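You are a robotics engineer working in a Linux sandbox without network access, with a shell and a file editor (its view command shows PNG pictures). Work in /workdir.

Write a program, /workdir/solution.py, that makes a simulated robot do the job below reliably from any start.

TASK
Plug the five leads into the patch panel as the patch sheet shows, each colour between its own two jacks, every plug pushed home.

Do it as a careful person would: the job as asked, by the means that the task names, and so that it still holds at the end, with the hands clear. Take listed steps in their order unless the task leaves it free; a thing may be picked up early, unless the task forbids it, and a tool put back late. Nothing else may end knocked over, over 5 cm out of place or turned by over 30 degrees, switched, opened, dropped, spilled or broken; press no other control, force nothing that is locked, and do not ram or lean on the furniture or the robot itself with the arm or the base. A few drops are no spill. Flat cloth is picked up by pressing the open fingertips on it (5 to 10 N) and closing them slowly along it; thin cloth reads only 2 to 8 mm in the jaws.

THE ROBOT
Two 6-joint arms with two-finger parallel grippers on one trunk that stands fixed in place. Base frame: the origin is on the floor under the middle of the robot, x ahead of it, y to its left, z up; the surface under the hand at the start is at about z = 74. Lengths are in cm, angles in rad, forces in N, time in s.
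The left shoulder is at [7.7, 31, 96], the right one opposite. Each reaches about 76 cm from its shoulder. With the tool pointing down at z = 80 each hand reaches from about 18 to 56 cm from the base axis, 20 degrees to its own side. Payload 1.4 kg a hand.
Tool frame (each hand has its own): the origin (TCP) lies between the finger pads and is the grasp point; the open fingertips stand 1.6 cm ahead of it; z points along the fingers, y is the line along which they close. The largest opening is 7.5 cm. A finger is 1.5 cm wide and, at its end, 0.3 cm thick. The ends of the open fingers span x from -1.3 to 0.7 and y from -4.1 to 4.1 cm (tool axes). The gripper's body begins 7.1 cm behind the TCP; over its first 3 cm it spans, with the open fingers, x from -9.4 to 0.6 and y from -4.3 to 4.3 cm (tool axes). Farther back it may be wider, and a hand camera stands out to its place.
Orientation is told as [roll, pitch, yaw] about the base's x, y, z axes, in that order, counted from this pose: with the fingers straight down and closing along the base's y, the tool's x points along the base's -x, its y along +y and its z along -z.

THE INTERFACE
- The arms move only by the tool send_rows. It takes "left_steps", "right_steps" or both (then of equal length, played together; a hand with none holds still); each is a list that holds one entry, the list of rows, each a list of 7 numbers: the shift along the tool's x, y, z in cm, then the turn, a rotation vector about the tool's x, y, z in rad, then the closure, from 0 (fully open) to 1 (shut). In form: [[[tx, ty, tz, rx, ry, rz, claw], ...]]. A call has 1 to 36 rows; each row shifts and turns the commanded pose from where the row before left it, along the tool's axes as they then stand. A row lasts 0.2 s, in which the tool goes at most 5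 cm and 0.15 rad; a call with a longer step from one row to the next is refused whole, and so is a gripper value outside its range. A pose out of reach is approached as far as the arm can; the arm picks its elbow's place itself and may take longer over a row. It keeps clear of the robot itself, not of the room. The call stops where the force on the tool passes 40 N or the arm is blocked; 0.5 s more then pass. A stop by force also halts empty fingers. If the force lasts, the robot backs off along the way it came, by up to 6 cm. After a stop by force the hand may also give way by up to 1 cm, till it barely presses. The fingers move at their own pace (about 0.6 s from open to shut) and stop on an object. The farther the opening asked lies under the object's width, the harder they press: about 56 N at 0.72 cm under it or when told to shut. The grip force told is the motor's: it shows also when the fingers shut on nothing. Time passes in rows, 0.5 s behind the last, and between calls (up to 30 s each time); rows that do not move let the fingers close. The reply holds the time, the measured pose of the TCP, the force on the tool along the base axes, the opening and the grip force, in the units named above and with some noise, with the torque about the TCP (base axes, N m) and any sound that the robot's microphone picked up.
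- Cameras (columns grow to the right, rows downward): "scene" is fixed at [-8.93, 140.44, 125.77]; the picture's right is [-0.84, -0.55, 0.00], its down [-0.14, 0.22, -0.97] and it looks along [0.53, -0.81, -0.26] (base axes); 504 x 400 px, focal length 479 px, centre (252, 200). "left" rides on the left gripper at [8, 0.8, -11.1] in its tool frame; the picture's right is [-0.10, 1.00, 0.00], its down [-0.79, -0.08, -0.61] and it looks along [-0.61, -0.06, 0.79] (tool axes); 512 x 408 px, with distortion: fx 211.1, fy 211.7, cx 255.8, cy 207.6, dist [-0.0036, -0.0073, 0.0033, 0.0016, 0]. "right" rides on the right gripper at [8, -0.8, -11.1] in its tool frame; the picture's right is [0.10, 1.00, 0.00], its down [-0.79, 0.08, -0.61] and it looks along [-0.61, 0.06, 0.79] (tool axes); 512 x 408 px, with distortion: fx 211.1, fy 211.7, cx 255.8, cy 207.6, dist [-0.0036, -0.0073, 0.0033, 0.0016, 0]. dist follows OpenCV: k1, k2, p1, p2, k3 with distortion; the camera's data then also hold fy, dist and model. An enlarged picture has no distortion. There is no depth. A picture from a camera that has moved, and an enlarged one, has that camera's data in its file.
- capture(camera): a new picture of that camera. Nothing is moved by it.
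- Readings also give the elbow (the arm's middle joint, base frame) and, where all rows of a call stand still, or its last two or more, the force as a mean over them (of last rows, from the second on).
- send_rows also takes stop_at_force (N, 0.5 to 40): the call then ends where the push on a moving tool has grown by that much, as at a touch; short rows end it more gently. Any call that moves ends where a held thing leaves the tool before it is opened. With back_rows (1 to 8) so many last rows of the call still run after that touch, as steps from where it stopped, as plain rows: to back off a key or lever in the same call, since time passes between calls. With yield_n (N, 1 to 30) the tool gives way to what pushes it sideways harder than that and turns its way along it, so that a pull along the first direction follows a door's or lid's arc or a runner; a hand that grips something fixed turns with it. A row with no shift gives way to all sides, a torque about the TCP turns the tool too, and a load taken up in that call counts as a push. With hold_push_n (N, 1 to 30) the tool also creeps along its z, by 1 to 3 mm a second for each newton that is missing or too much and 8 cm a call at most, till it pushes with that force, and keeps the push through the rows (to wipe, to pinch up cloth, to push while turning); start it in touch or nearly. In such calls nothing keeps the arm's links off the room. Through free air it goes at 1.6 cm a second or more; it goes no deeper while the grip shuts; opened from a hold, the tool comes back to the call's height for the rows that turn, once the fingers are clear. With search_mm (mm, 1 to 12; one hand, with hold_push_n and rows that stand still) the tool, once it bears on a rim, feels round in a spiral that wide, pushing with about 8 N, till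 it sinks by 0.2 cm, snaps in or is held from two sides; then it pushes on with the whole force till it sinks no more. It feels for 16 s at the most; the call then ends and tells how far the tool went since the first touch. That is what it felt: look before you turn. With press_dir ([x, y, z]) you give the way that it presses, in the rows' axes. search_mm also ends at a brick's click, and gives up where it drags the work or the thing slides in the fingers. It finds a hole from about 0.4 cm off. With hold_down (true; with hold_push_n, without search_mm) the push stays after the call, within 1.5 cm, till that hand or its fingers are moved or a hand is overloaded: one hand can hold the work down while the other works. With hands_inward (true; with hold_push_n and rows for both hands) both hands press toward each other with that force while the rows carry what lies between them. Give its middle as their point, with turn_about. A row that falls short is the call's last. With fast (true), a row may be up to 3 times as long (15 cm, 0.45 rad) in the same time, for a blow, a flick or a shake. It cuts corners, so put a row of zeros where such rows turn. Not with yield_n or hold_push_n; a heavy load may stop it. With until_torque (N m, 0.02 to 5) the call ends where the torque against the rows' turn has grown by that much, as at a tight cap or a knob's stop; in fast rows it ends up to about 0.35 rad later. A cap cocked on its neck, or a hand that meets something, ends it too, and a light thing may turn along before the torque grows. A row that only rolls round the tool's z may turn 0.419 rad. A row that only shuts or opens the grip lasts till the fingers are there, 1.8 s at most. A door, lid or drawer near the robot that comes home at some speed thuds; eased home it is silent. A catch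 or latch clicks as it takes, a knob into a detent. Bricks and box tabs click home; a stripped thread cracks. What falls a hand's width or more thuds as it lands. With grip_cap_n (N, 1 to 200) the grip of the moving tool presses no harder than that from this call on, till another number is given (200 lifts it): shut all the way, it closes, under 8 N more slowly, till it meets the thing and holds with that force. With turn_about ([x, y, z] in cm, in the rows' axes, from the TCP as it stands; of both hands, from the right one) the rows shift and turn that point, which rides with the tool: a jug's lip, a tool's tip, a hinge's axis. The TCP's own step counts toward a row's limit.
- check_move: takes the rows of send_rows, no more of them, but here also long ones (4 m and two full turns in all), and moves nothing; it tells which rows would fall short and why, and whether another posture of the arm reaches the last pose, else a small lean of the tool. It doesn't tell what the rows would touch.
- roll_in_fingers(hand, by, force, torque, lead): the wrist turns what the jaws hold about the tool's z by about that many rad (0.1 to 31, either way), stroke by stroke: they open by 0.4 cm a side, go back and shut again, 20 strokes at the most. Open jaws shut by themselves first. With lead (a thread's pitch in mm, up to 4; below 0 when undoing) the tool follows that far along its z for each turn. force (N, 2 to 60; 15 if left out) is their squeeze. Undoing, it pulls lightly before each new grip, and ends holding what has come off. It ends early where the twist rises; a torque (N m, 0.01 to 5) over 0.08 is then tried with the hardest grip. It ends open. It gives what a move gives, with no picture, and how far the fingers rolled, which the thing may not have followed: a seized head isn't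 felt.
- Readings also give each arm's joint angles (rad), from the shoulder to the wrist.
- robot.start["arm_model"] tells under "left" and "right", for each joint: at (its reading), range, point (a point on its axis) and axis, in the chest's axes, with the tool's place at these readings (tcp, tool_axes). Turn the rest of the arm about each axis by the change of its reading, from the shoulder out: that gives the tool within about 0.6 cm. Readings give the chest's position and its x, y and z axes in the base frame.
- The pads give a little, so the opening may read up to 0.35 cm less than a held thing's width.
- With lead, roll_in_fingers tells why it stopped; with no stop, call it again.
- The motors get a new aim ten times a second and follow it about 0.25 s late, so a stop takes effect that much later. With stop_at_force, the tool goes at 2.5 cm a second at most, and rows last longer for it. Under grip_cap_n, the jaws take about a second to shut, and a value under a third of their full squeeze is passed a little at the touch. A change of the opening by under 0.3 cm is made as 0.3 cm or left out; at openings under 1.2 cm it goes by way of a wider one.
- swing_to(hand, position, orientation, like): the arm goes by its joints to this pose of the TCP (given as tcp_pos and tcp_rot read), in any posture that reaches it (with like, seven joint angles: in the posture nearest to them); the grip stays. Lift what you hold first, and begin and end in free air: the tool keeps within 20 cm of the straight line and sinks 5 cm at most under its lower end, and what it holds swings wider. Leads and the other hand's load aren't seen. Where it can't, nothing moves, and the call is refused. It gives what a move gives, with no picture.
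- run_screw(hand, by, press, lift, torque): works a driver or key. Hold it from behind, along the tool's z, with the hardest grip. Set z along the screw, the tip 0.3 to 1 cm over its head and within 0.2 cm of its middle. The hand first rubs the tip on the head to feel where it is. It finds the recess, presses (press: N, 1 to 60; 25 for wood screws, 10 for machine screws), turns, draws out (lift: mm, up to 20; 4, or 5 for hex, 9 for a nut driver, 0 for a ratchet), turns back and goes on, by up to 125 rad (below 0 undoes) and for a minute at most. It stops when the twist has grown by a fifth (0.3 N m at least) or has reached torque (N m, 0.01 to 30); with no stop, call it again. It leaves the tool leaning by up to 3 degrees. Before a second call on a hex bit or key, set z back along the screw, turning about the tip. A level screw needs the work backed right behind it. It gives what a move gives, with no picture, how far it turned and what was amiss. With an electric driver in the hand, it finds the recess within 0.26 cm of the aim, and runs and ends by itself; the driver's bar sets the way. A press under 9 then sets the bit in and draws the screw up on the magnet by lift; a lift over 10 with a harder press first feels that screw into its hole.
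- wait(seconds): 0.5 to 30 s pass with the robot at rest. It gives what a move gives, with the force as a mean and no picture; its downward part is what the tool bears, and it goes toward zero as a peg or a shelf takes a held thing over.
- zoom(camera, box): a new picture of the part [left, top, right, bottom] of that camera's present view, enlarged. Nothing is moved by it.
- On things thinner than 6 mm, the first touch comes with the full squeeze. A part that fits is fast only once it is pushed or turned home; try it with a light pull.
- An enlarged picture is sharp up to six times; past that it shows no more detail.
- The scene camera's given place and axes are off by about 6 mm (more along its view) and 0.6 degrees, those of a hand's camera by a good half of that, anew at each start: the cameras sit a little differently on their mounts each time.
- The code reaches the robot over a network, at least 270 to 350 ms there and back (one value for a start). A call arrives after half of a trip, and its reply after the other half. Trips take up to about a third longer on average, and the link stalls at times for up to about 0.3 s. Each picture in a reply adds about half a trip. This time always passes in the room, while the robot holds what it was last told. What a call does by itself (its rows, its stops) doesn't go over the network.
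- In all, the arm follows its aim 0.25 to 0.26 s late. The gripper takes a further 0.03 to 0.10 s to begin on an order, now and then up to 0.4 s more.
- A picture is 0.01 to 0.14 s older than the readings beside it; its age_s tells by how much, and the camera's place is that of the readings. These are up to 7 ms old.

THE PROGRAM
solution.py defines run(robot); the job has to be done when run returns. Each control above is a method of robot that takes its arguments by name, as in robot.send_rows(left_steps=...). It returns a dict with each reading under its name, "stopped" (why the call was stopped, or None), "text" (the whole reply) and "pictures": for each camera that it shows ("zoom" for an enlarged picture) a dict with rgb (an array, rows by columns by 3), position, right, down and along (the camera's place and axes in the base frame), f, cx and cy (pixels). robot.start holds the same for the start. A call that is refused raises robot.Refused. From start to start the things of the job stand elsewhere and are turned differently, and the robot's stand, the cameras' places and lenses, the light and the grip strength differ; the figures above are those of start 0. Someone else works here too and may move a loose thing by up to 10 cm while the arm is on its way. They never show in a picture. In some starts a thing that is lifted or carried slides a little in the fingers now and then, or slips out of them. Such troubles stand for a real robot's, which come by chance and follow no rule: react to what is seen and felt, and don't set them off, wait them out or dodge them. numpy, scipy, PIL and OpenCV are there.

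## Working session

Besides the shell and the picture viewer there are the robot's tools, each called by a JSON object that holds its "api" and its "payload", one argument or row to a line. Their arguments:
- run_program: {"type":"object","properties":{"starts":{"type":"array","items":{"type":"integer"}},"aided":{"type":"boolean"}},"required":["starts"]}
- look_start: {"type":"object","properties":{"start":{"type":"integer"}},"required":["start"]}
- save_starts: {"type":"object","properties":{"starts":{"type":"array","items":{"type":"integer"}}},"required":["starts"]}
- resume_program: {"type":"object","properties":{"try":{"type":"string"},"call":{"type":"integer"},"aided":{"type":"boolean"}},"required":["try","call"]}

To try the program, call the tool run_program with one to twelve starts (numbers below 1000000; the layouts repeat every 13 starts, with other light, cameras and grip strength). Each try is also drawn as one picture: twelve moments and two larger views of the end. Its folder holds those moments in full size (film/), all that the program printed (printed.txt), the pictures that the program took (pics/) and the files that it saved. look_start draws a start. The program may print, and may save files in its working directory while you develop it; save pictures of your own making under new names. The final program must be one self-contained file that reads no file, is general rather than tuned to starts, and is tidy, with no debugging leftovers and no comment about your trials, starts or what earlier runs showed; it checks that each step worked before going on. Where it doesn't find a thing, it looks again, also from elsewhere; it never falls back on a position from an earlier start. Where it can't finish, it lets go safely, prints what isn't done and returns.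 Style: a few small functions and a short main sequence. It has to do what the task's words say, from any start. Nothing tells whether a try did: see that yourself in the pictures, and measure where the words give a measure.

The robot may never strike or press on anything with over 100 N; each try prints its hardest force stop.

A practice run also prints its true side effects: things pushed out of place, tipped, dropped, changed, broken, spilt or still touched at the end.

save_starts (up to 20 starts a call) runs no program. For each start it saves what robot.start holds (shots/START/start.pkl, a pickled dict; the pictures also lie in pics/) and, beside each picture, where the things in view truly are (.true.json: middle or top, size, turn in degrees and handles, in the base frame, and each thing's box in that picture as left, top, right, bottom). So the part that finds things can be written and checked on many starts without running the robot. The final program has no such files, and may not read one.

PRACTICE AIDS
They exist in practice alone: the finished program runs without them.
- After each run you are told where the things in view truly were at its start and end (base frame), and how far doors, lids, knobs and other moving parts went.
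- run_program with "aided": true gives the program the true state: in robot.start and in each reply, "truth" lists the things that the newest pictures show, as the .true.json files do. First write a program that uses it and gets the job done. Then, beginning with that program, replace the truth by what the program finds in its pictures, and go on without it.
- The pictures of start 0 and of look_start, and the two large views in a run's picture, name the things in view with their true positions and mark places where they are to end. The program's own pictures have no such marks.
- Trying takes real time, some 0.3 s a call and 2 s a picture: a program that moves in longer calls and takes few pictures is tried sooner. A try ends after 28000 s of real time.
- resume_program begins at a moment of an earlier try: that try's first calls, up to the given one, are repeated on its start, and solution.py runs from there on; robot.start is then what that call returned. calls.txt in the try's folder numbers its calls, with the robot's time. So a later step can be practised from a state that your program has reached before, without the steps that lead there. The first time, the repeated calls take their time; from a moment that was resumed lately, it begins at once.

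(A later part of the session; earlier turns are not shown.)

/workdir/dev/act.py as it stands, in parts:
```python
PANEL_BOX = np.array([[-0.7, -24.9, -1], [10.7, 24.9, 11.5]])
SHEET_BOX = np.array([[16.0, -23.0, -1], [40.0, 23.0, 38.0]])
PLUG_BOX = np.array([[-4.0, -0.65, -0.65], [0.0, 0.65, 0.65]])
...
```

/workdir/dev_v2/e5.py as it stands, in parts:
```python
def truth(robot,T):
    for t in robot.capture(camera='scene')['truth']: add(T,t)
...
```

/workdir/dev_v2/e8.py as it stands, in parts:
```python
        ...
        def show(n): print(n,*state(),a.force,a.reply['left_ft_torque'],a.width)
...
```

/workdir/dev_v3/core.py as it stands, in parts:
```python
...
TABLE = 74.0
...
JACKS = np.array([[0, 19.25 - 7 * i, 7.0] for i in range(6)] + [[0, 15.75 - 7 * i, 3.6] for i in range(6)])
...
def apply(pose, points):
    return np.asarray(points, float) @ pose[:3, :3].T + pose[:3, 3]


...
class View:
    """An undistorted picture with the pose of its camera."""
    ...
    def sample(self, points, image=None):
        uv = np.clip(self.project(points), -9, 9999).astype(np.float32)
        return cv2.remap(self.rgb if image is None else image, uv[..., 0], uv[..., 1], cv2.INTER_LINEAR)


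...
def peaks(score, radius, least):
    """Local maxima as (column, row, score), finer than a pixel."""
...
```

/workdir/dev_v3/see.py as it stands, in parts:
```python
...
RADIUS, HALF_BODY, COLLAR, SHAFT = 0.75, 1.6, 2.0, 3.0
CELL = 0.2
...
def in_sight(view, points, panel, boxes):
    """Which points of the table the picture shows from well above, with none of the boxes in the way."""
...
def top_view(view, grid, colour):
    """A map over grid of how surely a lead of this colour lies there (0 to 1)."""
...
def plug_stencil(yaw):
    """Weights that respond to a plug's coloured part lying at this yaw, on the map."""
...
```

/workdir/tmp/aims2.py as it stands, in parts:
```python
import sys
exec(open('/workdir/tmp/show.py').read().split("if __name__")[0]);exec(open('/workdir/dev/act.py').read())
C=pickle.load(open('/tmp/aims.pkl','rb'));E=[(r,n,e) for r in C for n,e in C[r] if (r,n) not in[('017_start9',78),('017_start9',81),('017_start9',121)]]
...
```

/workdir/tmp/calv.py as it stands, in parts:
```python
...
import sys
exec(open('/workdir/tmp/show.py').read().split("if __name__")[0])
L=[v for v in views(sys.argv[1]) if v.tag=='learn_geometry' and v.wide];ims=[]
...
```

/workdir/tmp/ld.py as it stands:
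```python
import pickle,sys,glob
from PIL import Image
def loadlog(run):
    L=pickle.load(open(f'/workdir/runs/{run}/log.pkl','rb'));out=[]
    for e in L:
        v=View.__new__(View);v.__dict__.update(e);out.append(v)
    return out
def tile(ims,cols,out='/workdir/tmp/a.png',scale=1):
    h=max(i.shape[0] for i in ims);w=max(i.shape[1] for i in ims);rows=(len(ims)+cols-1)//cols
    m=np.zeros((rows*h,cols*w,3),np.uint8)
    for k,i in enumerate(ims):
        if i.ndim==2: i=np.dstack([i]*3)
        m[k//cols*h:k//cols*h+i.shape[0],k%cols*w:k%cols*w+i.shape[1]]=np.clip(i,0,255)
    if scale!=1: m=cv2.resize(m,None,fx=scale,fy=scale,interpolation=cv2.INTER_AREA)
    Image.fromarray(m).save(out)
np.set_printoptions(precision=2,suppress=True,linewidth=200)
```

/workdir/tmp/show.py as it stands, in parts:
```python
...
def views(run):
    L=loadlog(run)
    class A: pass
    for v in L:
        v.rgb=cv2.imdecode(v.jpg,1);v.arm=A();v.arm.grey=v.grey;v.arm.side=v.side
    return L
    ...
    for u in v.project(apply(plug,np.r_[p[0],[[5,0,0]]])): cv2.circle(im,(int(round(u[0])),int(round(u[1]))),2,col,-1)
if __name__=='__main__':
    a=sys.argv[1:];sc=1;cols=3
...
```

```bash
cd /workdir && grep -n '' runs/024_start24/trace.txt | sed -n '26,150p' | cut -c1-230
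```

```text
26:   85      verify yellow #36 <53.9 -45.9 74.7 y13 r-5> q0.59
27:   85      verify yellow #37 <52.6 -41.4 74.7 y17 r-0> q0.59
28:   85     wide #35 right green 0 [ 38.17 -27.8   93.97]
29:   89     wide #38 right yellow 4 [ 45.8  -33.96  92.18]
30:   89      verify yellow #39 <54.0 -46.1 74.7 y14 r-5> q0.61
31:   89      verify yellow #40 <52.7 -41.6 74.7 y16 r-5> q0.58
32:   89     wide #38 right green 0 [ 45.8  -33.96  92.18]
33:   98     wide #41 left yellow 4 [34.84 10.45 94.19]
34:   98      verify yellow #42 <52.6 -41.0 74.8 y21 r1> q0.74
35:   98      verify yellow #43 <55.1 58.7 74.8 y173 r2> q0.22
36:   98      verify yellow #44 <68.0 57.0 74.8 y30 r2> q0.46
37:   98     wide #41 left green 2 [34.84 10.45 94.19]
38:   98      verify green #45 <44.7 47.3 74.7 y-21 r4> q0.94
39:   98      verify green #46 <45.8 51.8 74.7 y-15 r-1> q0.40
40:   98 < survey (white, blue, red, green, yellow)
41:   98 > connect (, white)
42:  106     wide #47 left white 10 [28.2  35.86 90.33]
43:  106      verify white #48 <55.2 49.3 74.7 y-96 r-3> q0.72
44:  106      verify white #49 <69.7 55.9 74.8 y-77 r-2> q0.73
45:  106   plans 0 of ways l0.70:9:0.00 l0.70:2:0.00 r0.70:9:0.00 r0.70:2:0.00 l0.55:2:0.00 r0.55:2:0.00 -> None
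46:  120      fit take white #50 <54.5 47.3 74.6 y-100 r-8> q0.38 d [ 2.03 -0.51 -0.  ] [ 0.    0.09 -0.08]
47:  120      steps 
48:  120    take left white <55.2 49.3 74.7 y-96 r-3> pitch,yaw [-0.4   3.14] -> None 4.51
49:  126     wide #51 left white 8 [45.92 42.34 91.78]
50:  126      verify white #52 <45.2 12.1 74.8 y-46 r2> q0.37
51:  126      verify white #53 <39.2 35.8 74.8 y176 r-1> q0.59
52:  126      verify white #54 <42.0 15.3 74.7 y-48 r-0> q0.51
53:  126      verify white #55 <39.8 55.4 74.7 y83 r0> q0.50
54:  126      verify white #56 <64.7 55.4 74.7 y43 r-1> q0.56
55:  126      verify white #57 <68.7 59.3 74.7 y45 r-7> q0.41
56:  134     wide #58 left white 7 [38.12 36.08 93.63]
57:  134      verify white #59 <42.7 -7.8 74.8 y-89 r-2> q0.26
58:  134      verify white #60 <59.3 56.9 74.8 y53 r0> q0.50
59:  134      verify white #61 <63.8 26.9 74.8 y-138 r3> q0.41
60:  134      verify white #62 <40.1 56.3 74.8 y-1 r0> q0.48
61:  142     wide #63 left white 9 [40.3  18.05 90.56]
62:  142      verify white #64 <31.8 21.1 74.8 y71 r-0> q1.00
63:  142      verify white #65 <46.7 -26.6 74.8 y17 r-0> q0.61
64:  142      verify white #66 <47.2 -25.1 74.8 y-78 r1> q0.49
65:  142      verify white #67 <24.1 15.2 74.8 y69 r-0> q0.38
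66:  142      verify white #68 <42.2 -25.9 74.8 y51 r3> q0.23
67:  142   plans 6 of ways l0.70:9:0.00 l0.70:2:0.00 r0.70:9:0.00 r0.70:2:0.00 l0.55:2:0.00 r0.55:2:0.00 -> ('left', 2, 0.0)
68:  153      fit take white #69 <31.6 21.3 74.7 y70 r-2> q0.84 d [ 0.07  0.28 -0.  ] [ 0.    0.04 -0.02]
69:  157      fit take white #70 <31.6 21.4 74.7 y71 r-0> q0.71 d [ 0.12 -0.02 -0.  ] [ 0.   -0.03  0.03]
70:  164      steps 0.00,-0.02,0.06 | -0.03,0.06,-0.01 | -0.22,0.19,-0.26 | 0.15,0.07,0.14 | 0.26,-0.09,0.07 | 0.27,-0.10,0.18
71:  164    take left white <31.8 21.1 74.8 y71 r-0> pitch,yaw [-0.7  0. ] -> [-0.02 -0.    0.18] 1.32
72:  173    carry True T[34.85  9.32 82.    0.   -0.7   0.  ] 1.32 dev 0.4 0.4 0.4 0.5 0.3
73:  177      ring #71 [ 0.    0.14 -0.07] q0.51
74:  177      fit aim white #71 <38.1 9.0 80.9 y-0 r1> q0.96 d [ 0.07 -0.01  0.01] [-0. -0. -0.]
75:  177      fit aim white #71 <38.3 9.0 80.8 y-0 r1> q0.96 d [ 0.29 -0.02 -0.07] [-0.   -0.01 -0.  ]
76:  177      fit aim white #71 <38.5 9.0 80.8 y-0 r2> q0.96 d [ 0.39 -0.02 -0.2 ] [ 0.    0.17 -0.  ]
77:  188      push (4, 0, 0) True [-1.77  0.18  0.11] [ 0.2 -0.4  0.3] [-2.2, -0.1, -2.0] 1.32 dev 2.4
78:  188      steps -0.63,0.26,-0.37 | 0.12,-0.28,0.16 | 0.05,-0.14,0.01 | 0.08,0.14,-0.05 | 0.10,-0.05,0.02 | -0.12,0.09,-0.01 | 0.04,-0.09,0.00 | -0.00,-0.08,0.14 | -0.25,0.12,-0.09
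79:  188    enter True
80:  194      push (10,) True [-0.55  0.28  0.22] [ 1.5 -1.3  0.7] [-6.1, -0.8, 0.2] 1.32 dev 6.2
81:  200    ! left push {'heard': 'snap'} [44.44  9.74 82.27  0.04 -0.71 -0.01]
82:  200      push (14,) True [0.68 0.41 0.3 ] [ 1.5 -1.   0.6] [-11.4, -1.8, 0.9] 1.32 dev 9.0
83:  202      push (-1,) True [0.26 0.04 0.02] [ 0.7 -0.2  0.1] [-0.8, -1.6, 4.2] 1.32 dev 0.8
84:  206    snapped True
85:  207      seen #72 white 0.15
86:  207    gap 2 0.15
87:  211     wide #73 left white 7 [29.09 10.16 90.32]
88:  211      verify white #74 <40.7 16.6 74.7 y8 r1> q0.69
89:  211      verify white #75 <47.0 8.9 74.8 y3 r-1> q0.54
90:  211      verify white #76 <44.5 48.3 74.7 y-169 r-1> q0.67
91:  211      verify white #77 <40.9 1.3 74.8 y-11 r1> q0.57
92:  211      verify white #78 <40.5 35.3 74.8 y2 r-1> q0.42
93:  218     wide #79 left white 9 [35.04  9.85 94.06]
94:  218      verify white #80 <45.1 48.9 74.7 y-173 r-1> q0.53
95:  218      verify white #81 <50.9 -42.1 74.7 y178 r0> q0.66
96:  218      verify white #82 <51.2 -42.0 74.7 y178 r0> q0.67
97:  218      verify white #83 <24.8 21.4 74.7 y-85 r-2> q0.55
98:  226     wide #84 left white 10 [27.99 36.17 90.23]
99:  226      verify white #85 <54.8 49.6 74.7 y-96 r-2> q0.67
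100:  226      verify white #86 <69.3 56.3 74.8 y-81 r0> q0.73
101:  226   plans 0 of ways l0.70:9:0.00 r0.70:9:0.00 -> None
102:  226   free_cord #84 white ()
103:  226   plans 0 of ways l0.70:9:0.00 r0.70:9:0.00 -> None
104:  226 < connect None
105:  226 > connect (, blue)
106:  232     wide #87 left blue 3 [38.03 36.6  94.09]
107:  232      verify blue #88 <39.4 37.8 74.7 y-3 r3> q0.98
108:  232      verify blue #89 <39.2 33.0 74.7 y-2 r6> q0.98
109:  232   plans 6 of ways l0.70:5:0.00 l0.70:10:0.00 r0.70:5:0.00 r0.70:10:0.00 l0.55:5:-0.15 r0.55:5:0.00 -> ('left', 10, 0.0)
110:  238      fit take blue #90 <39.2 33.0 74.7 y-4 r-3> q0.99 d [ 0.05 -0.01 -0.  ] [ 0.    0.16 -0.03]
111:  242      fit take blue #91 <39.2 33.1 74.7 y-4 r-3> q0.97 d [-0.04  0.08 -0.  ] [-0. -0. -0.]
112:  250      steps 0.36,-0.04,0.39 | -0.02,-0.13,-0.03 | -0.01,-0.16,0.05 | 0.18,0.07,0.01 | 0.12,0.06,0.06 | -0.04,0.03,-0.07
113:  250    take left blue <39.2 33.0 74.7 y-2 r6> pitch,yaw [-0.7  0. ] -> [-0.08 -0.    0.02] 1.3
114:  268    carry True T[34.86 -8.18 78.45  0.   -0.7   0.  ] 1.3 dev 0.4 0.5 0.3 0.5 0.2 0.2 0.2 0.4 0.4 0.4 0.4 0.3
115:  272      ring #92 [0.   0.2  0.13] q0.55
116:  272      fit aim blue #92 <38.0 -8.4 77.6 y0 r-2> q0.94 d [-0.04  0.04 -0.01] [-0.    0.04  0.  ]
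117:  272      fit aim blue #92 <38.4 -8.5 77.4 y-0 r-0> q0.97 d [ 0.36 -0.02 -0.16] [ 0.    0.01 -0.01]
118:  272      fit aim blue #92 <38.6 -8.5 77.4 y-0 r1> q0.97 d [ 0.5  -0.03 -0.33] [ 0.    0.2  -0.01]
119:  283      push (4, 0, 0) True [-2.58  0.   -0.1 ] [0.2 0.4 0.1] [-5.3, 3.4, 0.7] 1.3 dev 2.7
120:  289      push (6, 0.1, 0) True [-2.43  0.07 -0.66] [ 1.2  0.2 -0.3] [-6.3, -2.1, 0.4] 1.3 dev 4.2
121:  295      push (4, 0, 0.8) True [-2.49  0.11 -1.1 ] [-0.6  0.7 -0.9] [-2.4, -2.9, -1.5] 1.3 dev 3.3
122:  301      push (8, 0.1, 0) True [-2.34  0.3  -0.9 ] [ 1.9  0.4 -0.2] [-8.7, -2.8, 1.1] 1.3 dev 5.6
123:  303      push (0,) True [-2.64  0.05 -1.24] [ 0.9  1.6 -0.7] [-0.2, -1.9, -0.5] 1.3 dev 1.1
124:  305      steps -0.25,0.36,-0.35 | 0.07,-0.29,0.31 | -0.11,-0.46,0.23 | 0.09,0.23,-0.07 | -0.08,0.17,-0.29 | 0.11,-0.08,0.29 | -0.11,0.28,-0.09 | 0.09,-0.26,0.13 | -0.40,-0.05,-0.18
125:  305    enter False
126:  309      ring #93 [0. 0. 0.] q0.33
127:  309      fit aim blue #93 <38.2 -8.7 78.4 y-0 r4> q0.97 d [-0.02  0.01 -0.03] [-0.   -0.07 -0.01]
128:  309      fit aim blue #93 <38.2 -8.7 78.4 y-0 r5> q0.97 d [-0.    0.01 -0.03] [-0.   -0.07 -0.01]
129:  309      fit aim blue #93 <38.5 -8.7 78.3 y0 r6> q0.97 d [ 0.24 -0.   -0.19] [ 0.    0.09 -0.  ]
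130:  320      push (4, 0, 0) True [-1.69  0.19  0.24] [-0.3 -1.1  0.5] [-2.9, 0.9, -1.4] 1.3 dev 2.2
131:  320      steps 0.06,0.23,0.14 | 0.31,-0.52,1.13 | -0.08,-0.19,-0.17 | -0.13,-0.01,-0.04 | 0.02,-0.16,0.06 | -0.10,0.12,0.10 | -0.08,-0.07,0.05 | -0.07,0.22,0.02 | -0.17,0.04,-0.02
132:  320    enter True
133:  326      push (10,) True [-0.32  0.4   0.32] [ 1.8 -1.8  0.7] [-7.5, -1.6, 2.0] 1.32 dev 5.7
134:  332    ! left push {'heard': 'snap'} [44.78 -7.63 78.89  0.05 -0.66 -0.01]
135:  332      push (14,) True [0.86 0.57 0.37] [ 2.2 -1.8  0.4] [-14.2, -0.5, 3.3] 1.32 dev 8.7
136:  334      push (-1,) True [ 0.16 -0.06  0.22] [ 0.1 -0.3 -0.4] [-0.4, 0.8, 0.7] 1.32 dev 1.0
137:  338    snapped True
138:  339      seen #94 blue -0.12
139:  339    gap 10 -0.12
140:  344     wide #95 left blue 2 [37.93 36.15 94.08]
141:  344      verify blue #96 <30.8 25.2 74.8 y75 r-1> q0.90
142:  344   plans 4 of ways l0.70:5:0.00 r0.70:5:0.00 l0.55:5:-0.15 r0.55:5:0.00 -> ('left', 5, 0.0)
143:  351      fit take blue #97 <30.6 25.6 74.7 y75 r-3> q0.91 d [ 0.32  0.32 -0.  ] [ 0.    0.03 -0.01]
144:  354      fit take blue #98 <30.6 25.6 74.7 y76 r-1> q0.95 d [-0.04 -0.06  0.  ] [ 0.   -0.04  0.02]
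145:  371      steps -0.00,-0.13,-0.00 | 0.05,-0.07,0.07 | -0.30,0.26,-0.02 | 0.09,-0.08,0.05 | 0.45,-0.22,0.36 | 0.08,0.01,0.10
146:  371    take left blue <30.8 25.2 74.8 y75 r-1> pitch,yaw [-0.7  0. ] -> None 2.33
147:  376     wide #99 left blue 4 [28.11 35.91 90.2 ]
148:  376      verify blue #100 <30.1 25.0 74.7 y79 r-2> q0.83
149:  376   plans 3 of ways l0.70:5:0.00 r0.70:5:0.00 l0.55:5:-0.15 r0.55:5:0.00 -> ('right', 5, 0.0)
150:  388      fit take blue #101 <30.7 25.6 74.7 y79 r0> q0.92 d [ 0.68 -0.48 -0.  ] [-0.   -0.04 -0.01]
```

```bash
cd /workdir && head -3 runs/024_start24/trace.txt; grep -n '' runs/024_start24/trace.txt | sed -n '150,175p' | cut -c1-200; grep -n 'connect (, white' runs/024_start24/trace.txt;  awk '$1>=880' runs/024_start24/trace.txt | grep -v 'verify.*q0\.[0-6]' | cut -c1-200 | head -120; python3 tmp/show.py -c4 -s0.75 024_start24 48 49 74 73 97 98 100 64
```

```text
   57 cal [-0.28  0.57  0.85  2.37  0.02  0.55] [ 0.28  0.59 -0.07] [ 0.62  0.22 -0.01] [ 0.52 -0.    0.3 ] [46.96  4.12] [193. 183. 174.]
   57 cal [-0.41  0.36  0.58  5.21 -0.38 -0.81] [-0.25  0.12 -0.4 ] [0.13 0.01 0.53] [1.49 0.41 0.02] [46.96  4.12] [202. 199. 189.]
   62 wiring {'red': [1, 8], 'yellow': [0, 7], 'green': [3, 6], 'blue': [5, 10], 'white': [9, 2]}
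150:  388      fit take blue #101 <30.7 25.6 74.7 y79 r0> q0.92 d [ 0.68 -0.48 -0.  ] [-0.   -0.04 -0.01]
151:  392      fit take blue #102 <30.9 25.7 74.7 y79 r-0> q0.90 d [ 0.12 -0.17 -0.  ] [ 0.  0. -0.]
152:  408      steps -0.22,-0.09,-0.54 | 0.02,0.13,0.20 | -0.13,0.07,-0.21 | 0.07,0.33,0.33 | 0.11,0.38,0.33 | 0.03,0.13,0.15
153:  408    take right blue <30.1 25.0 74.7 y79 r-2> pitch,yaw [-0.7  0. ] -> None 2.27
154:  416     wide #103 left blue 4 [28.12 35.81 89.93]
155:  416      verify blue #104 <29.4 24.7 74.7 y83 r-0> q0.79
156:  416   plans 3 of ways l0.70:5:0.00 r0.70:5:0.00 l0.55:5:-0.15 r0.55:5:0.00 -> ('right', 5, 0.0)
157:  427      fit take blue #105 <30.0 25.4 74.7 y82 r-1> q0.99 d [ 0.81 -0.58 -0.  ] [ 0.    0.02 -0.01]
158:  431      fit take blue #106 <30.2 25.2 74.7 y82 r-0> q0.94 d [-0.21 -0.24 -0.  ] [-0.   -0.02 -0.  ]
159:  448      steps -0.05,0.38,1.51 | 0.03,0.39,0.10 | -0.13,-0.03,-0.77 | -0.00,-0.03,-0.36 | 0.21,0.09,0.89 | 0.28,0.35,0.38
160:  448    take right blue <29.4 24.7 74.7 y83 r-0> pitch,yaw [-0.55  0.  ] -> None 2.27
161:  456     wide #107 left blue 5 [28.12 35.86 90.32]
162:  456      verify blue #108 <29.4 24.3 74.8 y80 r-7> q0.94
163:  456   plans 3 of ways l0.70:5:0.00 r0.70:5:0.00 l0.55:5:-0.15 r0.55:5:0.00 -> ('left', 5, -0.15)
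164:  464      fit take blue #109 <29.2 24.9 74.7 y83 r-3> q0.89 d [ 0.54  0.28 -0.  ] [ 0.   -0.07  0.05]
165:  468      fit take blue #110 <29.2 25.1 74.7 y83 r-0> q0.88 d [ 0.22 -0.02 -0.  ] [ 0.   -0.04  0.01]
166:  476      steps -0.15,-0.10,0.08 | 0.11,-0.06,-0.11 | -0.09,-0.07,-0.00 | 0.15,0.24,0.08 | 0.09,-0.03,0.01 | 0.67,-0.03,0.70
167:  476    take left blue <29.4 24.3 74.8 y80 r-7> pitch,yaw [-0.55  0.  ] -> [ 0.23 -0.    0.67] 1.32
168:  491    carry True T[ 35.31 -11.44  82.56  -0.18  -0.54   0.1 ] 1.32 dev 0.3 0.3 0.3 0.3 0.4 0.3 0.5 0.5 0.6 0.7
169:  495      ring #111 [0. 0. 0.] q0.30
170:  495      fit aim blue #111 <37.8 -11.8 80.8 y-1 r-1> q0.84 d [ 0.05  0.01 -0.02] [ 0.    0.02 -0.01]
171:  495      fit aim blue #111 <37.6 -11.8 80.9 y-2 r-2> q0.86 d [-0.21  0.02  0.13] [ 0.    0.04 -0.02]
172:  495      fit aim blue #111 <37.9 -11.8 80.7 y-1 r0> q0.85 d [ 0.11  0.   -0.09] [ 0.    0.2  -0.02]
173:  506      push (4, 0, 0) True [-1.2   0.14  0.34] [ 0.3 -1.3  1. ] [-4.9, 2.8, -0.5] 1.32 dev 1.9
174:  506      steps -0.50,0.02,-0.37 | -0.14,-0.14,0.10 | -0.18,-0.19,-0.03 | 0.09,0.05,0.09 | 0.08,-0.06,-0.05 | 0.06,-0.04,-0.01 | -0.10,0.12,-0.08 | 0.05,-0.06,0.10 | -0.06,-0.06,-0.03
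175:  506    enter True
41:   98 > connect (, white)
356: 1061 > connect (, white)
449: 1261 > connect (, white)
  884      fit take yellow #147 <52.9 -41.8 74.7 y17 r-3> q0.75 d [ 0.13 -0.48 -0.  ] [ 0.   -0.    0.03]
  887      fit take yellow #148 <52.9 -41.9 74.7 y17 r-2> q0.66 d [ 0.01 -0.11 -0.  ] [ 0.   -0.02  0.  ]
  895      steps -0.17,0.44,-0.23 | 0.11,0.00,0.16 | 0.19,-0.05,0.16 | 0.39,-0.28,0.17 | 0.12,-0.17,-0.04 | 0.15,-0.01,0.19
  895    take right yellow <52.6 -41.3 74.7 y16 r-3> pitch,yaw [-0.7  0. ] -> [ 0.02 -0.    0.14] 1.32
  917    carry True T[34.87 12.82 78.57  0.   -0.7   0.  ] 1.32 dev 1.1 0.2 0.5 0.4 0.4 0.4 0.5 0.4 0.5 0.4 0.5 0.5 0.6 0.7
  921      ring #149 [ 0.   -0.16  0.04] q0.65
  921      fit aim yellow #149 <37.9 12.8 77.4 y-1 r-1> q0.93 d [-0.06 -0.11 -0.  ] [ 0.    0.02 -0.01]
  921      fit aim yellow #149 <38.0 12.9 77.4 y-0 r-1> q0.95 d [ 0.01 -0.08 -0.02] [-0.    0.02  0.  ]
  921      fit aim yellow #149 <38.4 12.9 77.3 y-0 r1> q0.92 d [ 0.39 -0.04 -0.25] [-0.    0.19  0.01]
  932      push (4, 0, 0) True [-1.68 -0.15  0.1 ] [-0.1 -0.5 -0.3] [-5.5, -3.6, 1.0] 1.32 dev 1.8
  932      steps -0.25,-0.27,-0.28 | 0.03,0.14,0.18 | -0.16,0.18,0.02 | -0.27,0.02,-0.16 | 0.17,-0.16,-0.06 | -0.01,0.05,0.21 | 0.05,-0.03,-0.01 | -0.02,-0.06,-0.03 | -0.18,-0.05,0.11
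  932    enter True
  938      push (10,) True [-0.28 -0.38  0.36] [ 0.6 -0.5 -1.1] [-9.0, -3.6, 0.0] 1.32 dev 5.0
  945    ! right push {'heard': 'snap'} [44.61 12.25 78.97 -0.   -0.72 -0.01]
  945      push (14,) True [ 0.7  -0.58  0.38] [-0.1 -0.1 -1. ] [-15.5, -6.8, 2.0] 1.32 dev 8.0
  946      push (-1,) True [0.02 0.17 0.23] [0.  0.6 0.1] [0.6, 0.7, 2.3] 1.32 dev 1.2
  950    snapped True
  952      seen #150 yellow -0.10
  952    gap 7 -0.10
  957     wide #151 right yellow 0 [ 45.64 -34.18  92.6 ]
  959     wide #152 right yellow 5 [ 37.68 -27.84  94.25]
  959      verify yellow #154 <34.0 -15.8 74.8 y-69 r-4> q0.97
  959   plans 2 of ways l0.70:0:0.00 r0.70:0:0.45 l0.55:0:0.00 -> ('left', 0, 0.0)
  970      fit take yellow #155 <34.4 -16.5 74.7 y-70 r2> q0.92 d [0.77 0.15 0.  ] [-0.   -0.1  -0.03]
  974      fit take yellow #156 <34.5 -16.6 74.7 y-69 r3> q0.82 d [ 0.15 -0.01 -0.  ] [ 0.   -0.02  0.01]
  982      steps -0.05,-0.07,-0.50 | 0.12,-0.38,0.21 | 0.01,-0.09,0.03 | -0.13,-0.09,0.12 | -0.10,-0.03,-0.17 | -0.01,0.19,0.22
  982    take left yellow <34.0 -15.8 74.8 y-69 r-4> pitch,yaw [-0.7  0. ] -> [0.06 0.   0.46] 1.32
  998    carry True T[34.87 23.32 82.29  0.   -0.7   0.  ] 1.32 dev 0.6 0.7 0.5 0.5 0.4 0.4 0.8 0.7 0.9 0.9
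 1001      ring #157 [ 0.    0.12 -0.13] q0.84
 1001      fit aim yellow #157 <37.5 23.5 80.6 y-0 r-2> q0.76 d [ 0.12 -0.04  0.03] [ 0.    0.03 -0.01]
 1001      fit aim yellow #157 <37.2 23.5 80.3 y0 r-3> q-0.22 d [-0.14 -0.01 -0.21] [ 0.    0.05 -0.  ]
 1001      fit aim yellow #157 <37.2 23.5 80.2 y-0 r8> q-0.20 d [-0.23  0.01 -0.35] [ 0.    0.06 -0.01]
 1012      push (4, 0, 0) True [-2.22 -0.07 -0.09] [ 0.3  0.1 -0.1] [-3.1, -0.2, -2.5] 1.32 dev 2.9
 1018      push (6, 0.1, 0) True [-0.76 -0.04  0.25] [ 0.4 -1.7  0.3] [-0.9, -0.6, -2.0] 1.32 dev 3.4
 1018      steps -0.33,-0.05,-0.14 | -0.47,0.18,-0.14 | 0.12,-0.09,0.17 | -0.09,-0.05,-0.13 | 0.36,-0.05,0.36 | -0.24,0.14,-0.23 | 0.20,0.06,0.11 | 0.03,-0.08,0.01 | -0.17,-0.10,-0.06
 1018    enter True
 1024    ! left push {'heard': 'snap'} [44.3  23.53 82.28  0.03 -0.76  0.  ]
 1024      push (10,) True [0.63 0.05 0.22] [ 1.1 -1.5  0.3] [-6.7, -1.0, -2.3] 1.32 dev 6.6
 1026      push (-1,) True [ 0.36 -0.12 -0.02] [ 0.5 -0.8 -0.2] [0.0, -0.8, 0.2] 1.32 dev 1.5
 1030    snapped True
 1031      seen #158 yellow 0.10
 1031    gap 0 0.10
 1031 < connect None
 1039      seen #159 blue 0.01
 1039    final 5 0.01
 1041      seen #160 blue 0.01
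 1041    final 10 0.01
 1049      seen #161 green -0.05
 1049    final 3 -0.05
 1051      seen #162 red -0.09
 1051    final 8 -0.09
 1053      seen #163 white 0.15
 1053    final 2 0.15
 1055      seen #164 yellow 0.01
 1055    final 7 0.01
 1057      seen #165 red -0.00
 1057    final 1 -0.00
 1059      seen #166 green 0.02
 1059    final 6 0.02
 1061      seen #167 yellow 0.05
 1061    final 0 0.05
 1061 > connect (, white)
 1064     wide #168 left white 10 [46.49 42.1  92.89]
 1071     wide #173 left white 9 [38.47 36.01 94.15]
 1079     wide #178 left white 4 [40.58 17.86 91.1 ]
 1079      verify white #179 <30.6 21.2 74.7 y78 r0> q1.00
 1079   plans 1 of ways l0.70:9:0.00 r0.70:9:0.00 -> ('right', 9, 0.0)
 1091      fit take white #180 <31.0 21.5 74.7 y77 r0> q0.79 d [ 0.38 -0.27 -0.  ] [ 0.    0.   -0.01]
 1095      fit take white #181 <30.9 21.6 74.7 y77 r-1> q0.73 d [ 0.06  0.09 -0.  ] [ 0.    0.02 -0.  ]
 1103      steps 0.06,-0.07,-0.35 | 0.21,0.52,0.55 | 0.02,0.01,-0.08 | 0.18,0.06,0.08 | 0.35,0.36,0.49 | 0.53,0.82,0.63
 1103    take right white <30.6 21.2 74.7 y78 r0> pitch,yaw [-0.7  0. ] -> [ 1.27 -0.    0.93] 1.25
 1115    carry True T[36.18 -1.17 79.36  0.   -0.7   0.  ] 1.25 dev 1.4 1.3 0.6 0.6 0.8 0.7 1.0
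 1118      ring #182 [0. 0. 0.] q0.41
 1118      fit aim white #182 <38.1 -0.9 77.4 y0 r-1> q-0.25 d [-0.03 -0.09 -0.2 ] [ 0.    0.01 -0.  ]
 1118      fit aim white #182 <38.0 -0.9 77.3 y-0 r-9> q0.77 d [-0.07 -0.05 -0.35] [ 0.    0.16 -0.01]
 1118      fit aim white #182 <37.7 -0.9 77.1 y0 r9> q0.30 d [-0.5  -0.09 -0.44] [-0.    0.05  0.  ]
 1123      ring #183 [0.   0.66 0.51] q0.46
 1123      fit aim white #183 <38.2 -0.7 78.4 y-0 r-5> q0.85 d [-0.14  0.09  0.19] [ 0.    0.11 -0.01]
 1123      fit aim white #183 <38.0 -0.7 78.4 y-0 r-7> q0.84 d [-0.3   0.07  0.23] [ 0.    0.14 -0.01]
 1123      fit aim white #183 <38.3 -0.8 78.0 y-0 r12> q0.26 d [-0.08 -0.   -0.15] [ 0.    0.01 -0.  ]
 1134      push (4, 0, 0) True [-2.67 -0.15 -0.18] [-0.3  0.3  0. ] [-4.8, -1.2, 0.3] 1.25 dev 3.1
 1140      push (6, 0.1, 0) True [-2.15 -0.39 -0.46] [ 0.4  0.9 -0.2] [-4.2, -1.2, -0.4] 1.23 dev 4.0
 1146      push (4, 0, 0.8) True [-1.86 -0.22 -0.54] [-1.3  1.1 -0.4] [-4.9, -2.2, 0.7] 1.23 dev 3.4
 1146      steps -0.29,-0.40,-0.19 | 0.11,0.36,0.36 | -0.40,-0.32,-0.17 | 0.33,0.38,0.94 | 0.34,0.33,0.07 | -0.22,0.08,0.00 | -0.37,-0.47,-0.28 | 0.18,0.15,0.18 | -0.24,-0.01,-0.09 | 0.06,0.01,0.16 | 
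 1146    enter True
 1148    ! right push {'stopped': 'stopped in row 4 (right hand): the held thing left the tool; the commanded pose is now the measured one'} [43.08 -1.05 79.09  0.14 -0.94 -0.08]
 1148      push (10,) False [-1.81  0.3  -0.43] [4.9 1.4 1. ] [0.1, -0.6, -0.2] 0.0 dev 0.0
 1150      push (-1,) True [-1.49 -0.41  0.19] [-0.1 -0.6 -0.5] [-1.1, -1.7, 0.2] 0.0 dev 0.8
 1153    snapped False
 1155      ring #184 [ 0.   -0.2  -0.03] q0.80
 1155      seen #184 white inf
 1155    gap 9 inf
 1164     wide #185 left white 7 [28.85 10.29 89.98]
 1171     wide #191 left white 8 [34.41 10.31 93.73]
 1171      verify white #192 <43.0 -3.4 74.7 y-39 r-3> q0.93
 1171   plans 0 of ways l0.70:9:0.00 r0.70:9:0.00 -> None
 1171   free_cord #191 white ((<39.2 -0.2 74.8 y-45 r0>, 5.00), (<38.1 0.9 74.8 y-45 r0>, 6.50), (<37.1 2.0 74.8 y-51 r0>, 8.00), (<36.2 3.2 74.8 y-51 r0>, 9.50), (<35.1 4.3 74.8 y-45 r0>, 11.00), (<3
 1184      fit cord white #193 <39.2 -0.1 74.8 y-45 r0> q0.95 d [0.  0.1 0. ] [ 0.  0. -0.]
 1187      fit cord white #194 <39.3 -0.0 74.8 y-45 r0> q0.96 d [0.  0.1 0. ] [ 0.  0. -0.]
 1195      steps -0.19,0.12,-0.15 | -0.10,-0.02,-0.12 | 0.05,-0.01,0.08 | 0.35,-0.34,0.38 | 0.11,-0.14,0.13 | 0.36,-0.42,0.39
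 1195    take left white <39.2 -0.2 74.8 y-45 r0> pitch,yaw [-0.7  0. ] -> [ 0.45 -0.    0.05] 0.22
 1208    carry True T[ 32.54 -15.54  77.73  -0.    -0.7   -0.9 ] 0.22 dev 1.1 0.4 0.5 0.3 0.5 0.5 0.5 0.7
 1215    laid (<36.1 -19.9 74.8 y-51 r0>, <42.7 -3.7 74.8 y-45 r0>) (<36.3 -20.3 78.1 y-51 r1>)
 1223     wide #195 right white 12 [ 37.58 -28.13  94.21]
 1231     wide #200 right white 12 [40.15 -9.8  91.02]
 1231      verify white #202 <40.4 13.0 74.8 y51 r-7> q0.77
 1231   plans 0 of ways l0.70:9:0.00 r0.70:9:0.00 -> None
 1231   free_cord #200 white ()
 1231   plans 0 of ways l0.70:9:0.00 r0.70:9:0.00 -> None
 1231 < connect None
 1231 > connect (, blue)
 1231 < connect None
 1231 > connect (, red)
 1231 < connect None
 1231 > connect (, green)
 1231 < connect None
 1231 > connect (, yellow)
 1231 < connect None
 1238      seen #203 blue 0.04
 1238    final 5 0.04
```

View /workdir/tmp/a.png

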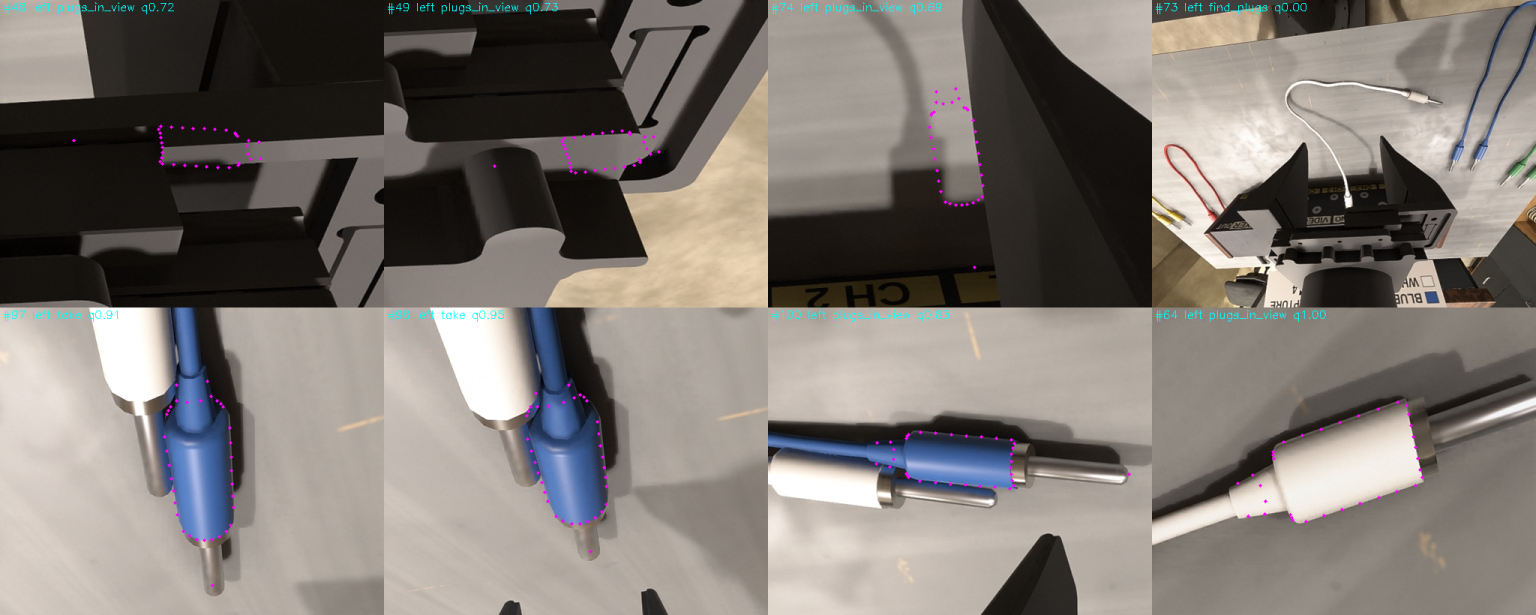

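```bash
cd /workdir && cat tmp/ld.py && cat > tmp/wmap.py <<'E'
import sys
sys.argv,args=sys.argv[:1],sys.argv[1:]
exec(open('/workdir/tmp/show.py').read().split("if __name__")[0])
exec(open('/workdir/dev/act.py').read())
ims=[]
for t in args:
    if not t.isdigit(): L=views(t);continue
    v=L[int(t)];panel=v.panel
    boxes=[PANEL_BOX,SHEET_BOX]+[PLUG_BOX+JACKS[j]+[[-.4],[.4]] for j in v.filled]
    xs, ys = np.arange(14, 70, CELL), panel[1, 3] + np.arange(-62, 62, CELL)
    grid = np.stack(np.broadcast_arrays(xs[None], ys[:, None], TABLE + RADIUS), -1)
    image = (top_view(v, grid, 'white') * in_sight(v, grid, panel, boxes)).astype(np.float32)
    yaws = np.linspace(-np.pi, np.pi, 24, endpoint=False)
    scores = np.array([cv2.filter2D(image, -1, plug_stencil(yaw), borderType=cv2.BORDER_CONSTANT) for yaw in yaws])
    tops = sorted(peaks(scores.max(0), 4, 0.3), key=lambda peak: -peak[2])[:25]
    print(t,' '.join('(%.0f,%.0f %.2f)'%(*grid[round(r),round(c)][:2],s) for c,r,s in tops))
    a=v.sample(grid).transpose(1,0,2).copy();b=np.repeat((image.T*255).astype(np.uint8)[...,None],3,2).copy()
    for c,r,s in tops[:12]: cv2.circle(b,(int(r),int(c)),6,(255,0,0) if s>.5 else (0,255,0),1)
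    ims+=[a,b]
tile(ims,2)
E
python3 tmp/wmap.py 024_start24 73 79 168 173 195
```

```text
import pickle,sys,glob
from PIL import Image
def loadlog(run):
    L=pickle.load(open(f'/workdir/runs/{run}/log.pkl','rb'));out=[]
    for e in L:
        v=View.__new__(View);v.__dict__.update(e);out.append(v)
    return out
def tile(ims,cols,out='/workdir/tmp/a.png',scale=1):
    h=max(i.shape[0] for i in ims);w=max(i.shape[1] for i in ims);rows=(len(ims)+cols-1)//cols
    m=np.zeros((rows*h,cols*w,3),np.uint8)
    for k,i in enumerate(ims):
        if i.ndim==2: i=np.dstack([i]*3)
        m[k//cols*h:k//cols*h+i.shape[0],k%cols*w:k%cols*w+i.shape[1]]=np.clip(i,0,255)
    if scale!=1: m=cv2.resize(m,None,fx=scale,fy=scale,interpolation=cv2.INTER_AREA)
    Image.fromarray(m).save(out)
np.set_printoptions(precision=2,suppress=True,linewidth=200)
73 (41,17 1.16) (24,40 1.16) (45,19 1.12) (34,-31 1.12) (32,-30 1.11) (18,22 1.08) (42,1 1.07) (41,35 1.07) (42,49 1.07) (43,50 1.05) (21,27 0.99) (45,9 0.99) (49,-27 0.99) (27,24 0.97) (46,49 0.96) (18,27 0.95) (34,35 0.91) (15,17 0.90) (40,2 0.90) (37,36 0.87) (36,35 0.86) (34,36 0.85) (36,36 0.84) (47,52 0.83) (41,-27 0.82)
79 (36,-31 1.11) (49,-43 1.08) (56,58 1.07) (55,-41 1.07) (41,36 1.07) (24,24 1.07) (24,32 1.05) (53,-43 1.01) (50,-44 1.01) (43,49 1.01) (44,50 1.00) (28,40 1.00) (27,24 0.98) (46,49 0.95) (44,9 0.90) (38,36 0.88) (37,35 0.87) (35,36 0.86) (50,-27 0.85) (45,18 0.78) (41,-27 0.76) (48,53 0.73) (30,-27 0.63) (45,35 0.62) (32,-27 0.60)
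168 (43,14 1.21) (42,15 1.09) (64,28 0.88) (38,24 0.87) (38,31 0.83) (42,33 0.72) (39,32 0.69) (37,21 0.63) (69,56 0.60) (43,19 0.60) (43,21 0.60) (41,25 0.57) (40,57 0.53) (37,27 0.52) (38,34 0.51) (65,50 0.51) (39,54 0.46) (67,54 0.45) (43,30 0.45) (67,50 0.43) (65,53 0.40) (43,28 0.40) (68,50 0.40) (38,38 0.39) (38,40 0.38)
173 (39,-5 1.13) (43,-8 1.12) (38,20 1.08) (60,57 1.02) (41,13 1.02) (44,-7 1.01) (38,13 1.01) (39,21 0.99) (41,21 0.99) (65,28 0.98) (30,5 0.98) (26,16 0.97) (30,17 0.96) (39,14 0.95) (35,7 0.94) (25,10 0.93) (25,21 0.92) (28,18 0.87) (28,6 0.87) (28,23 0.85) (31,21 0.84) (36,16 0.81) (26,8 0.80) (24,13 0.80) (32,9 0.77)
195 (42,16 1.22) (25,-9 1.15) (32,7 1.09) (31,5 1.08) (27,-9 1.03) (39,13 1.02) (33,-16 1.00) (38,-5 0.97) (39,-5 0.96) (25,-21 0.88) (60,-48 0.85) (41,13 0.85) (31,-16 0.84) (24,-12 0.78) (30,-8 0.78) (23,-6 0.77) (36,9 0.74) (30,-16 0.72) (29,-6 0.72) (62,-50 0.70) (40,6 0.70) (38,-7 0.69) (42,6 0.68) (32,-7 0.66) (33,-7 0.64)
```

View /workdir/tmp/a.png

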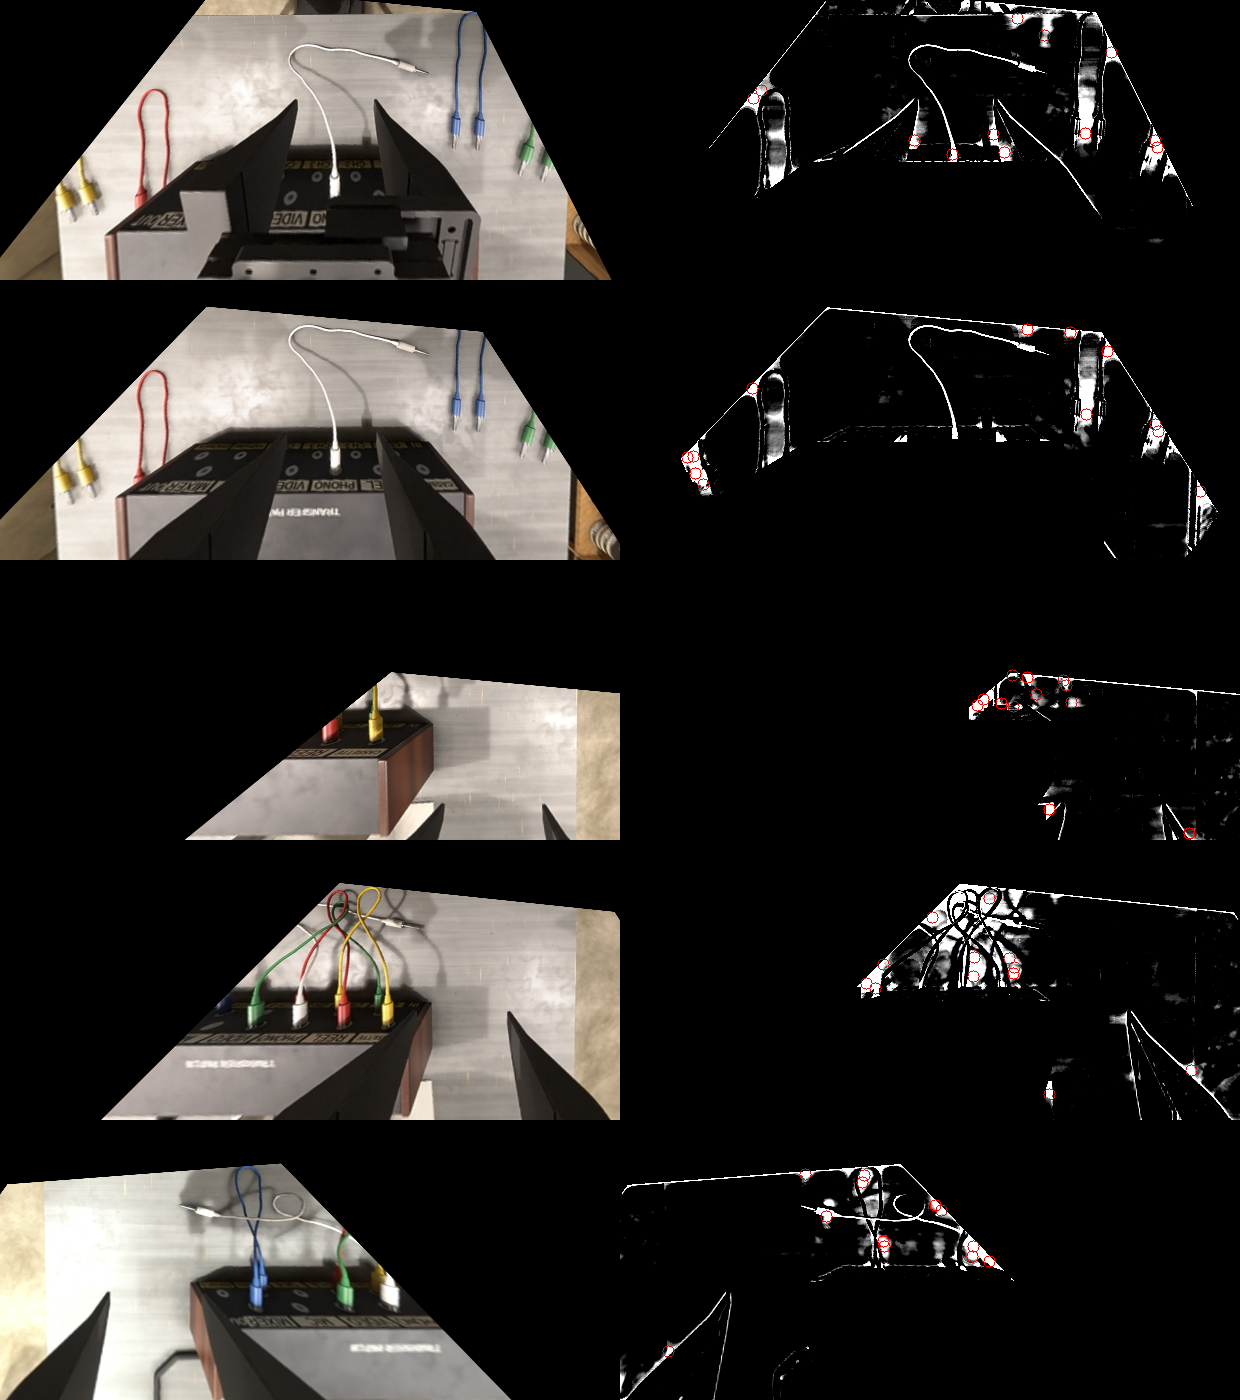

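```bash
cd /workdir && cat > tmp/mkwide.py <<'E'
import sys,glob,os
exec(open('/workdir/tmp/show.py').read().split("if __name__")[0])
D=[]
for d in sorted(glob.glob('runs/0[1-9][0-9]_*')):
    run=d[5:]
    if not os.path.exists(d+'/log.pkl') or run[:3] not in ('015','016','017','023','024') and int(run[:3])<27 or run=='023_start24': continue
    L=pickle.load(open(d+'/log.pkl','rb'));seg=[[]]
    for n,e in enumerate(L):
        e['n']=n;e['run']=run
        if e['tag'] in('take','aim'): seg.append([])
        else: seg[-1].append(e)
    for s in seg:
        T={}
        for e in s:
            if e['tag']=='plugs_in_view' and e.get('q',0)>.87:
                l=T.setdefault(e['colour'],[])
                if all(np.linalg.norm(e['fit'][:3,3]-p[:3,3])>3 for p in l): l.append(e['fit'])
        for e in s:
            if e['wide'] and e['tag'] in('survey','find_plugs') and T: D.append(dict(e,truth=T))
pickle.dump(D,open('tmp/wide.pkl','wb'));print(len(D),sum('white' in e['truth'] for e in D))
E
python3 tmp/mkwide.py; cat > tmp/evw.py <<'E'
import sys,time
exec(open('/workdir/tmp/show.py').read().split("if __name__")[0])
exec(open('/workdir/dev/act.py').read())
def load(colour):
    out=[]
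    for e in pickle.load(open('/workdir/tmp/wide.pkl','rb')):
        if colour in e['truth']:
            v=View.__new__(View);v.__dict__.update(e);v.rgb=cv2.imdecode(v.jpg,1)
            class A: pass
            v.arm=A();v.arm.grey=v.grey;v.arm.side=v.side
            v.boxes=[PANEL_BOX,SHEET_BOX]+[PLUG_BOX+JACKS[j]+[[-.4],[.4]] for j in v.filled];out.append(v)
    return out
def ranks(V,mapper,colour='white'):
    R=[]
    for v in V:
        panel=v.panel
        T=[p for p in v.truth[colour] if in_sight(v,apply(p,[[-2.5,0,0],[2.5,0,0],[0,1.5,0],[0,-1.5,0]]),panel,v.boxes).all()]
        if not T: continue
        xs, ys = np.arange(14, 70, CELL), panel[1, 3] + np.arange(-62, 62, CELL)
        grid = np.stack(np.broadcast_arrays(xs[None], ys[:, None], TABLE + RADIUS), -1)
        image = mapper(v,grid,in_sight(v, grid, panel, v.boxes)).astype(np.float32)
        yaws = np.linspace(-np.pi, np.pi, 24, endpoint=False)
        scores = np.array([cv2.filter2D(image, -1, plug_stencil(yaw), borderType=cv2.BORDER_CONSTANT) for yaw in yaws])
        tops = sorted(peaks(scores.max(0), 4, 0.3), key=lambda peak: -peak[2])
        for p in T:
            k=[(i,s) for i,(c,r,s) in enumerate(tops) if np.linalg.norm(grid[round(r),round(c)][:2]-p[:2,3])<2.0]
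            R.append((v.run,v.n,*(k[0] if k else (99,0))))
    r=np.array([x[2] for x in R]);s=np.array([x[3] for x in R])
    print(len(R),'top2',(r<2).sum(),'top6',(r<6).sum(),'top12',((r<12)&(s>.5)).sum(),'miss',[(a,b,c,round(d,2)) for a,b,c,d in R if c>=12 or d<=.5])
    return R
E
cat > tmp/t40.py <<'E'
exec(open('/workdir/tmp/evw.py').read())
V=load('white')
ranks(V,lambda v,g,m:top_view(v,g,'white')*m)
E
python3 tmp/t40.py | sed 's/np.float64//g'
```

```text
413 153
160 top2 47 top6 100 top12 144 miss [('015_start1', 35, 12, (0.99)), ('017_start8', 35, 12, (0.98)), ('017_start8', 49, 17, (0.93)), ('017_start9', 19, 12, (0.98)), ('017_start9', 61, 36, (0.85)), ('017_start9', 68, 15, (1.01)), ('023_start14', 35, 19, (0.91)), ('023_start19', 32, 12, (1.07)), ('023_start19', 42, 23, (0.98)), ('023_start21', 30, 20, (0.9)), ('023_start21', 43, 13, (0.94)), ('023_start25', 19, 12, (0.96)), ('023_start25', 37, 12, (0.96)), ('024_start24', 58, 19, (0.79)), ('024_start24', 173, 20, (0.84)), ('024_start24', 185, 99, 0)]
```

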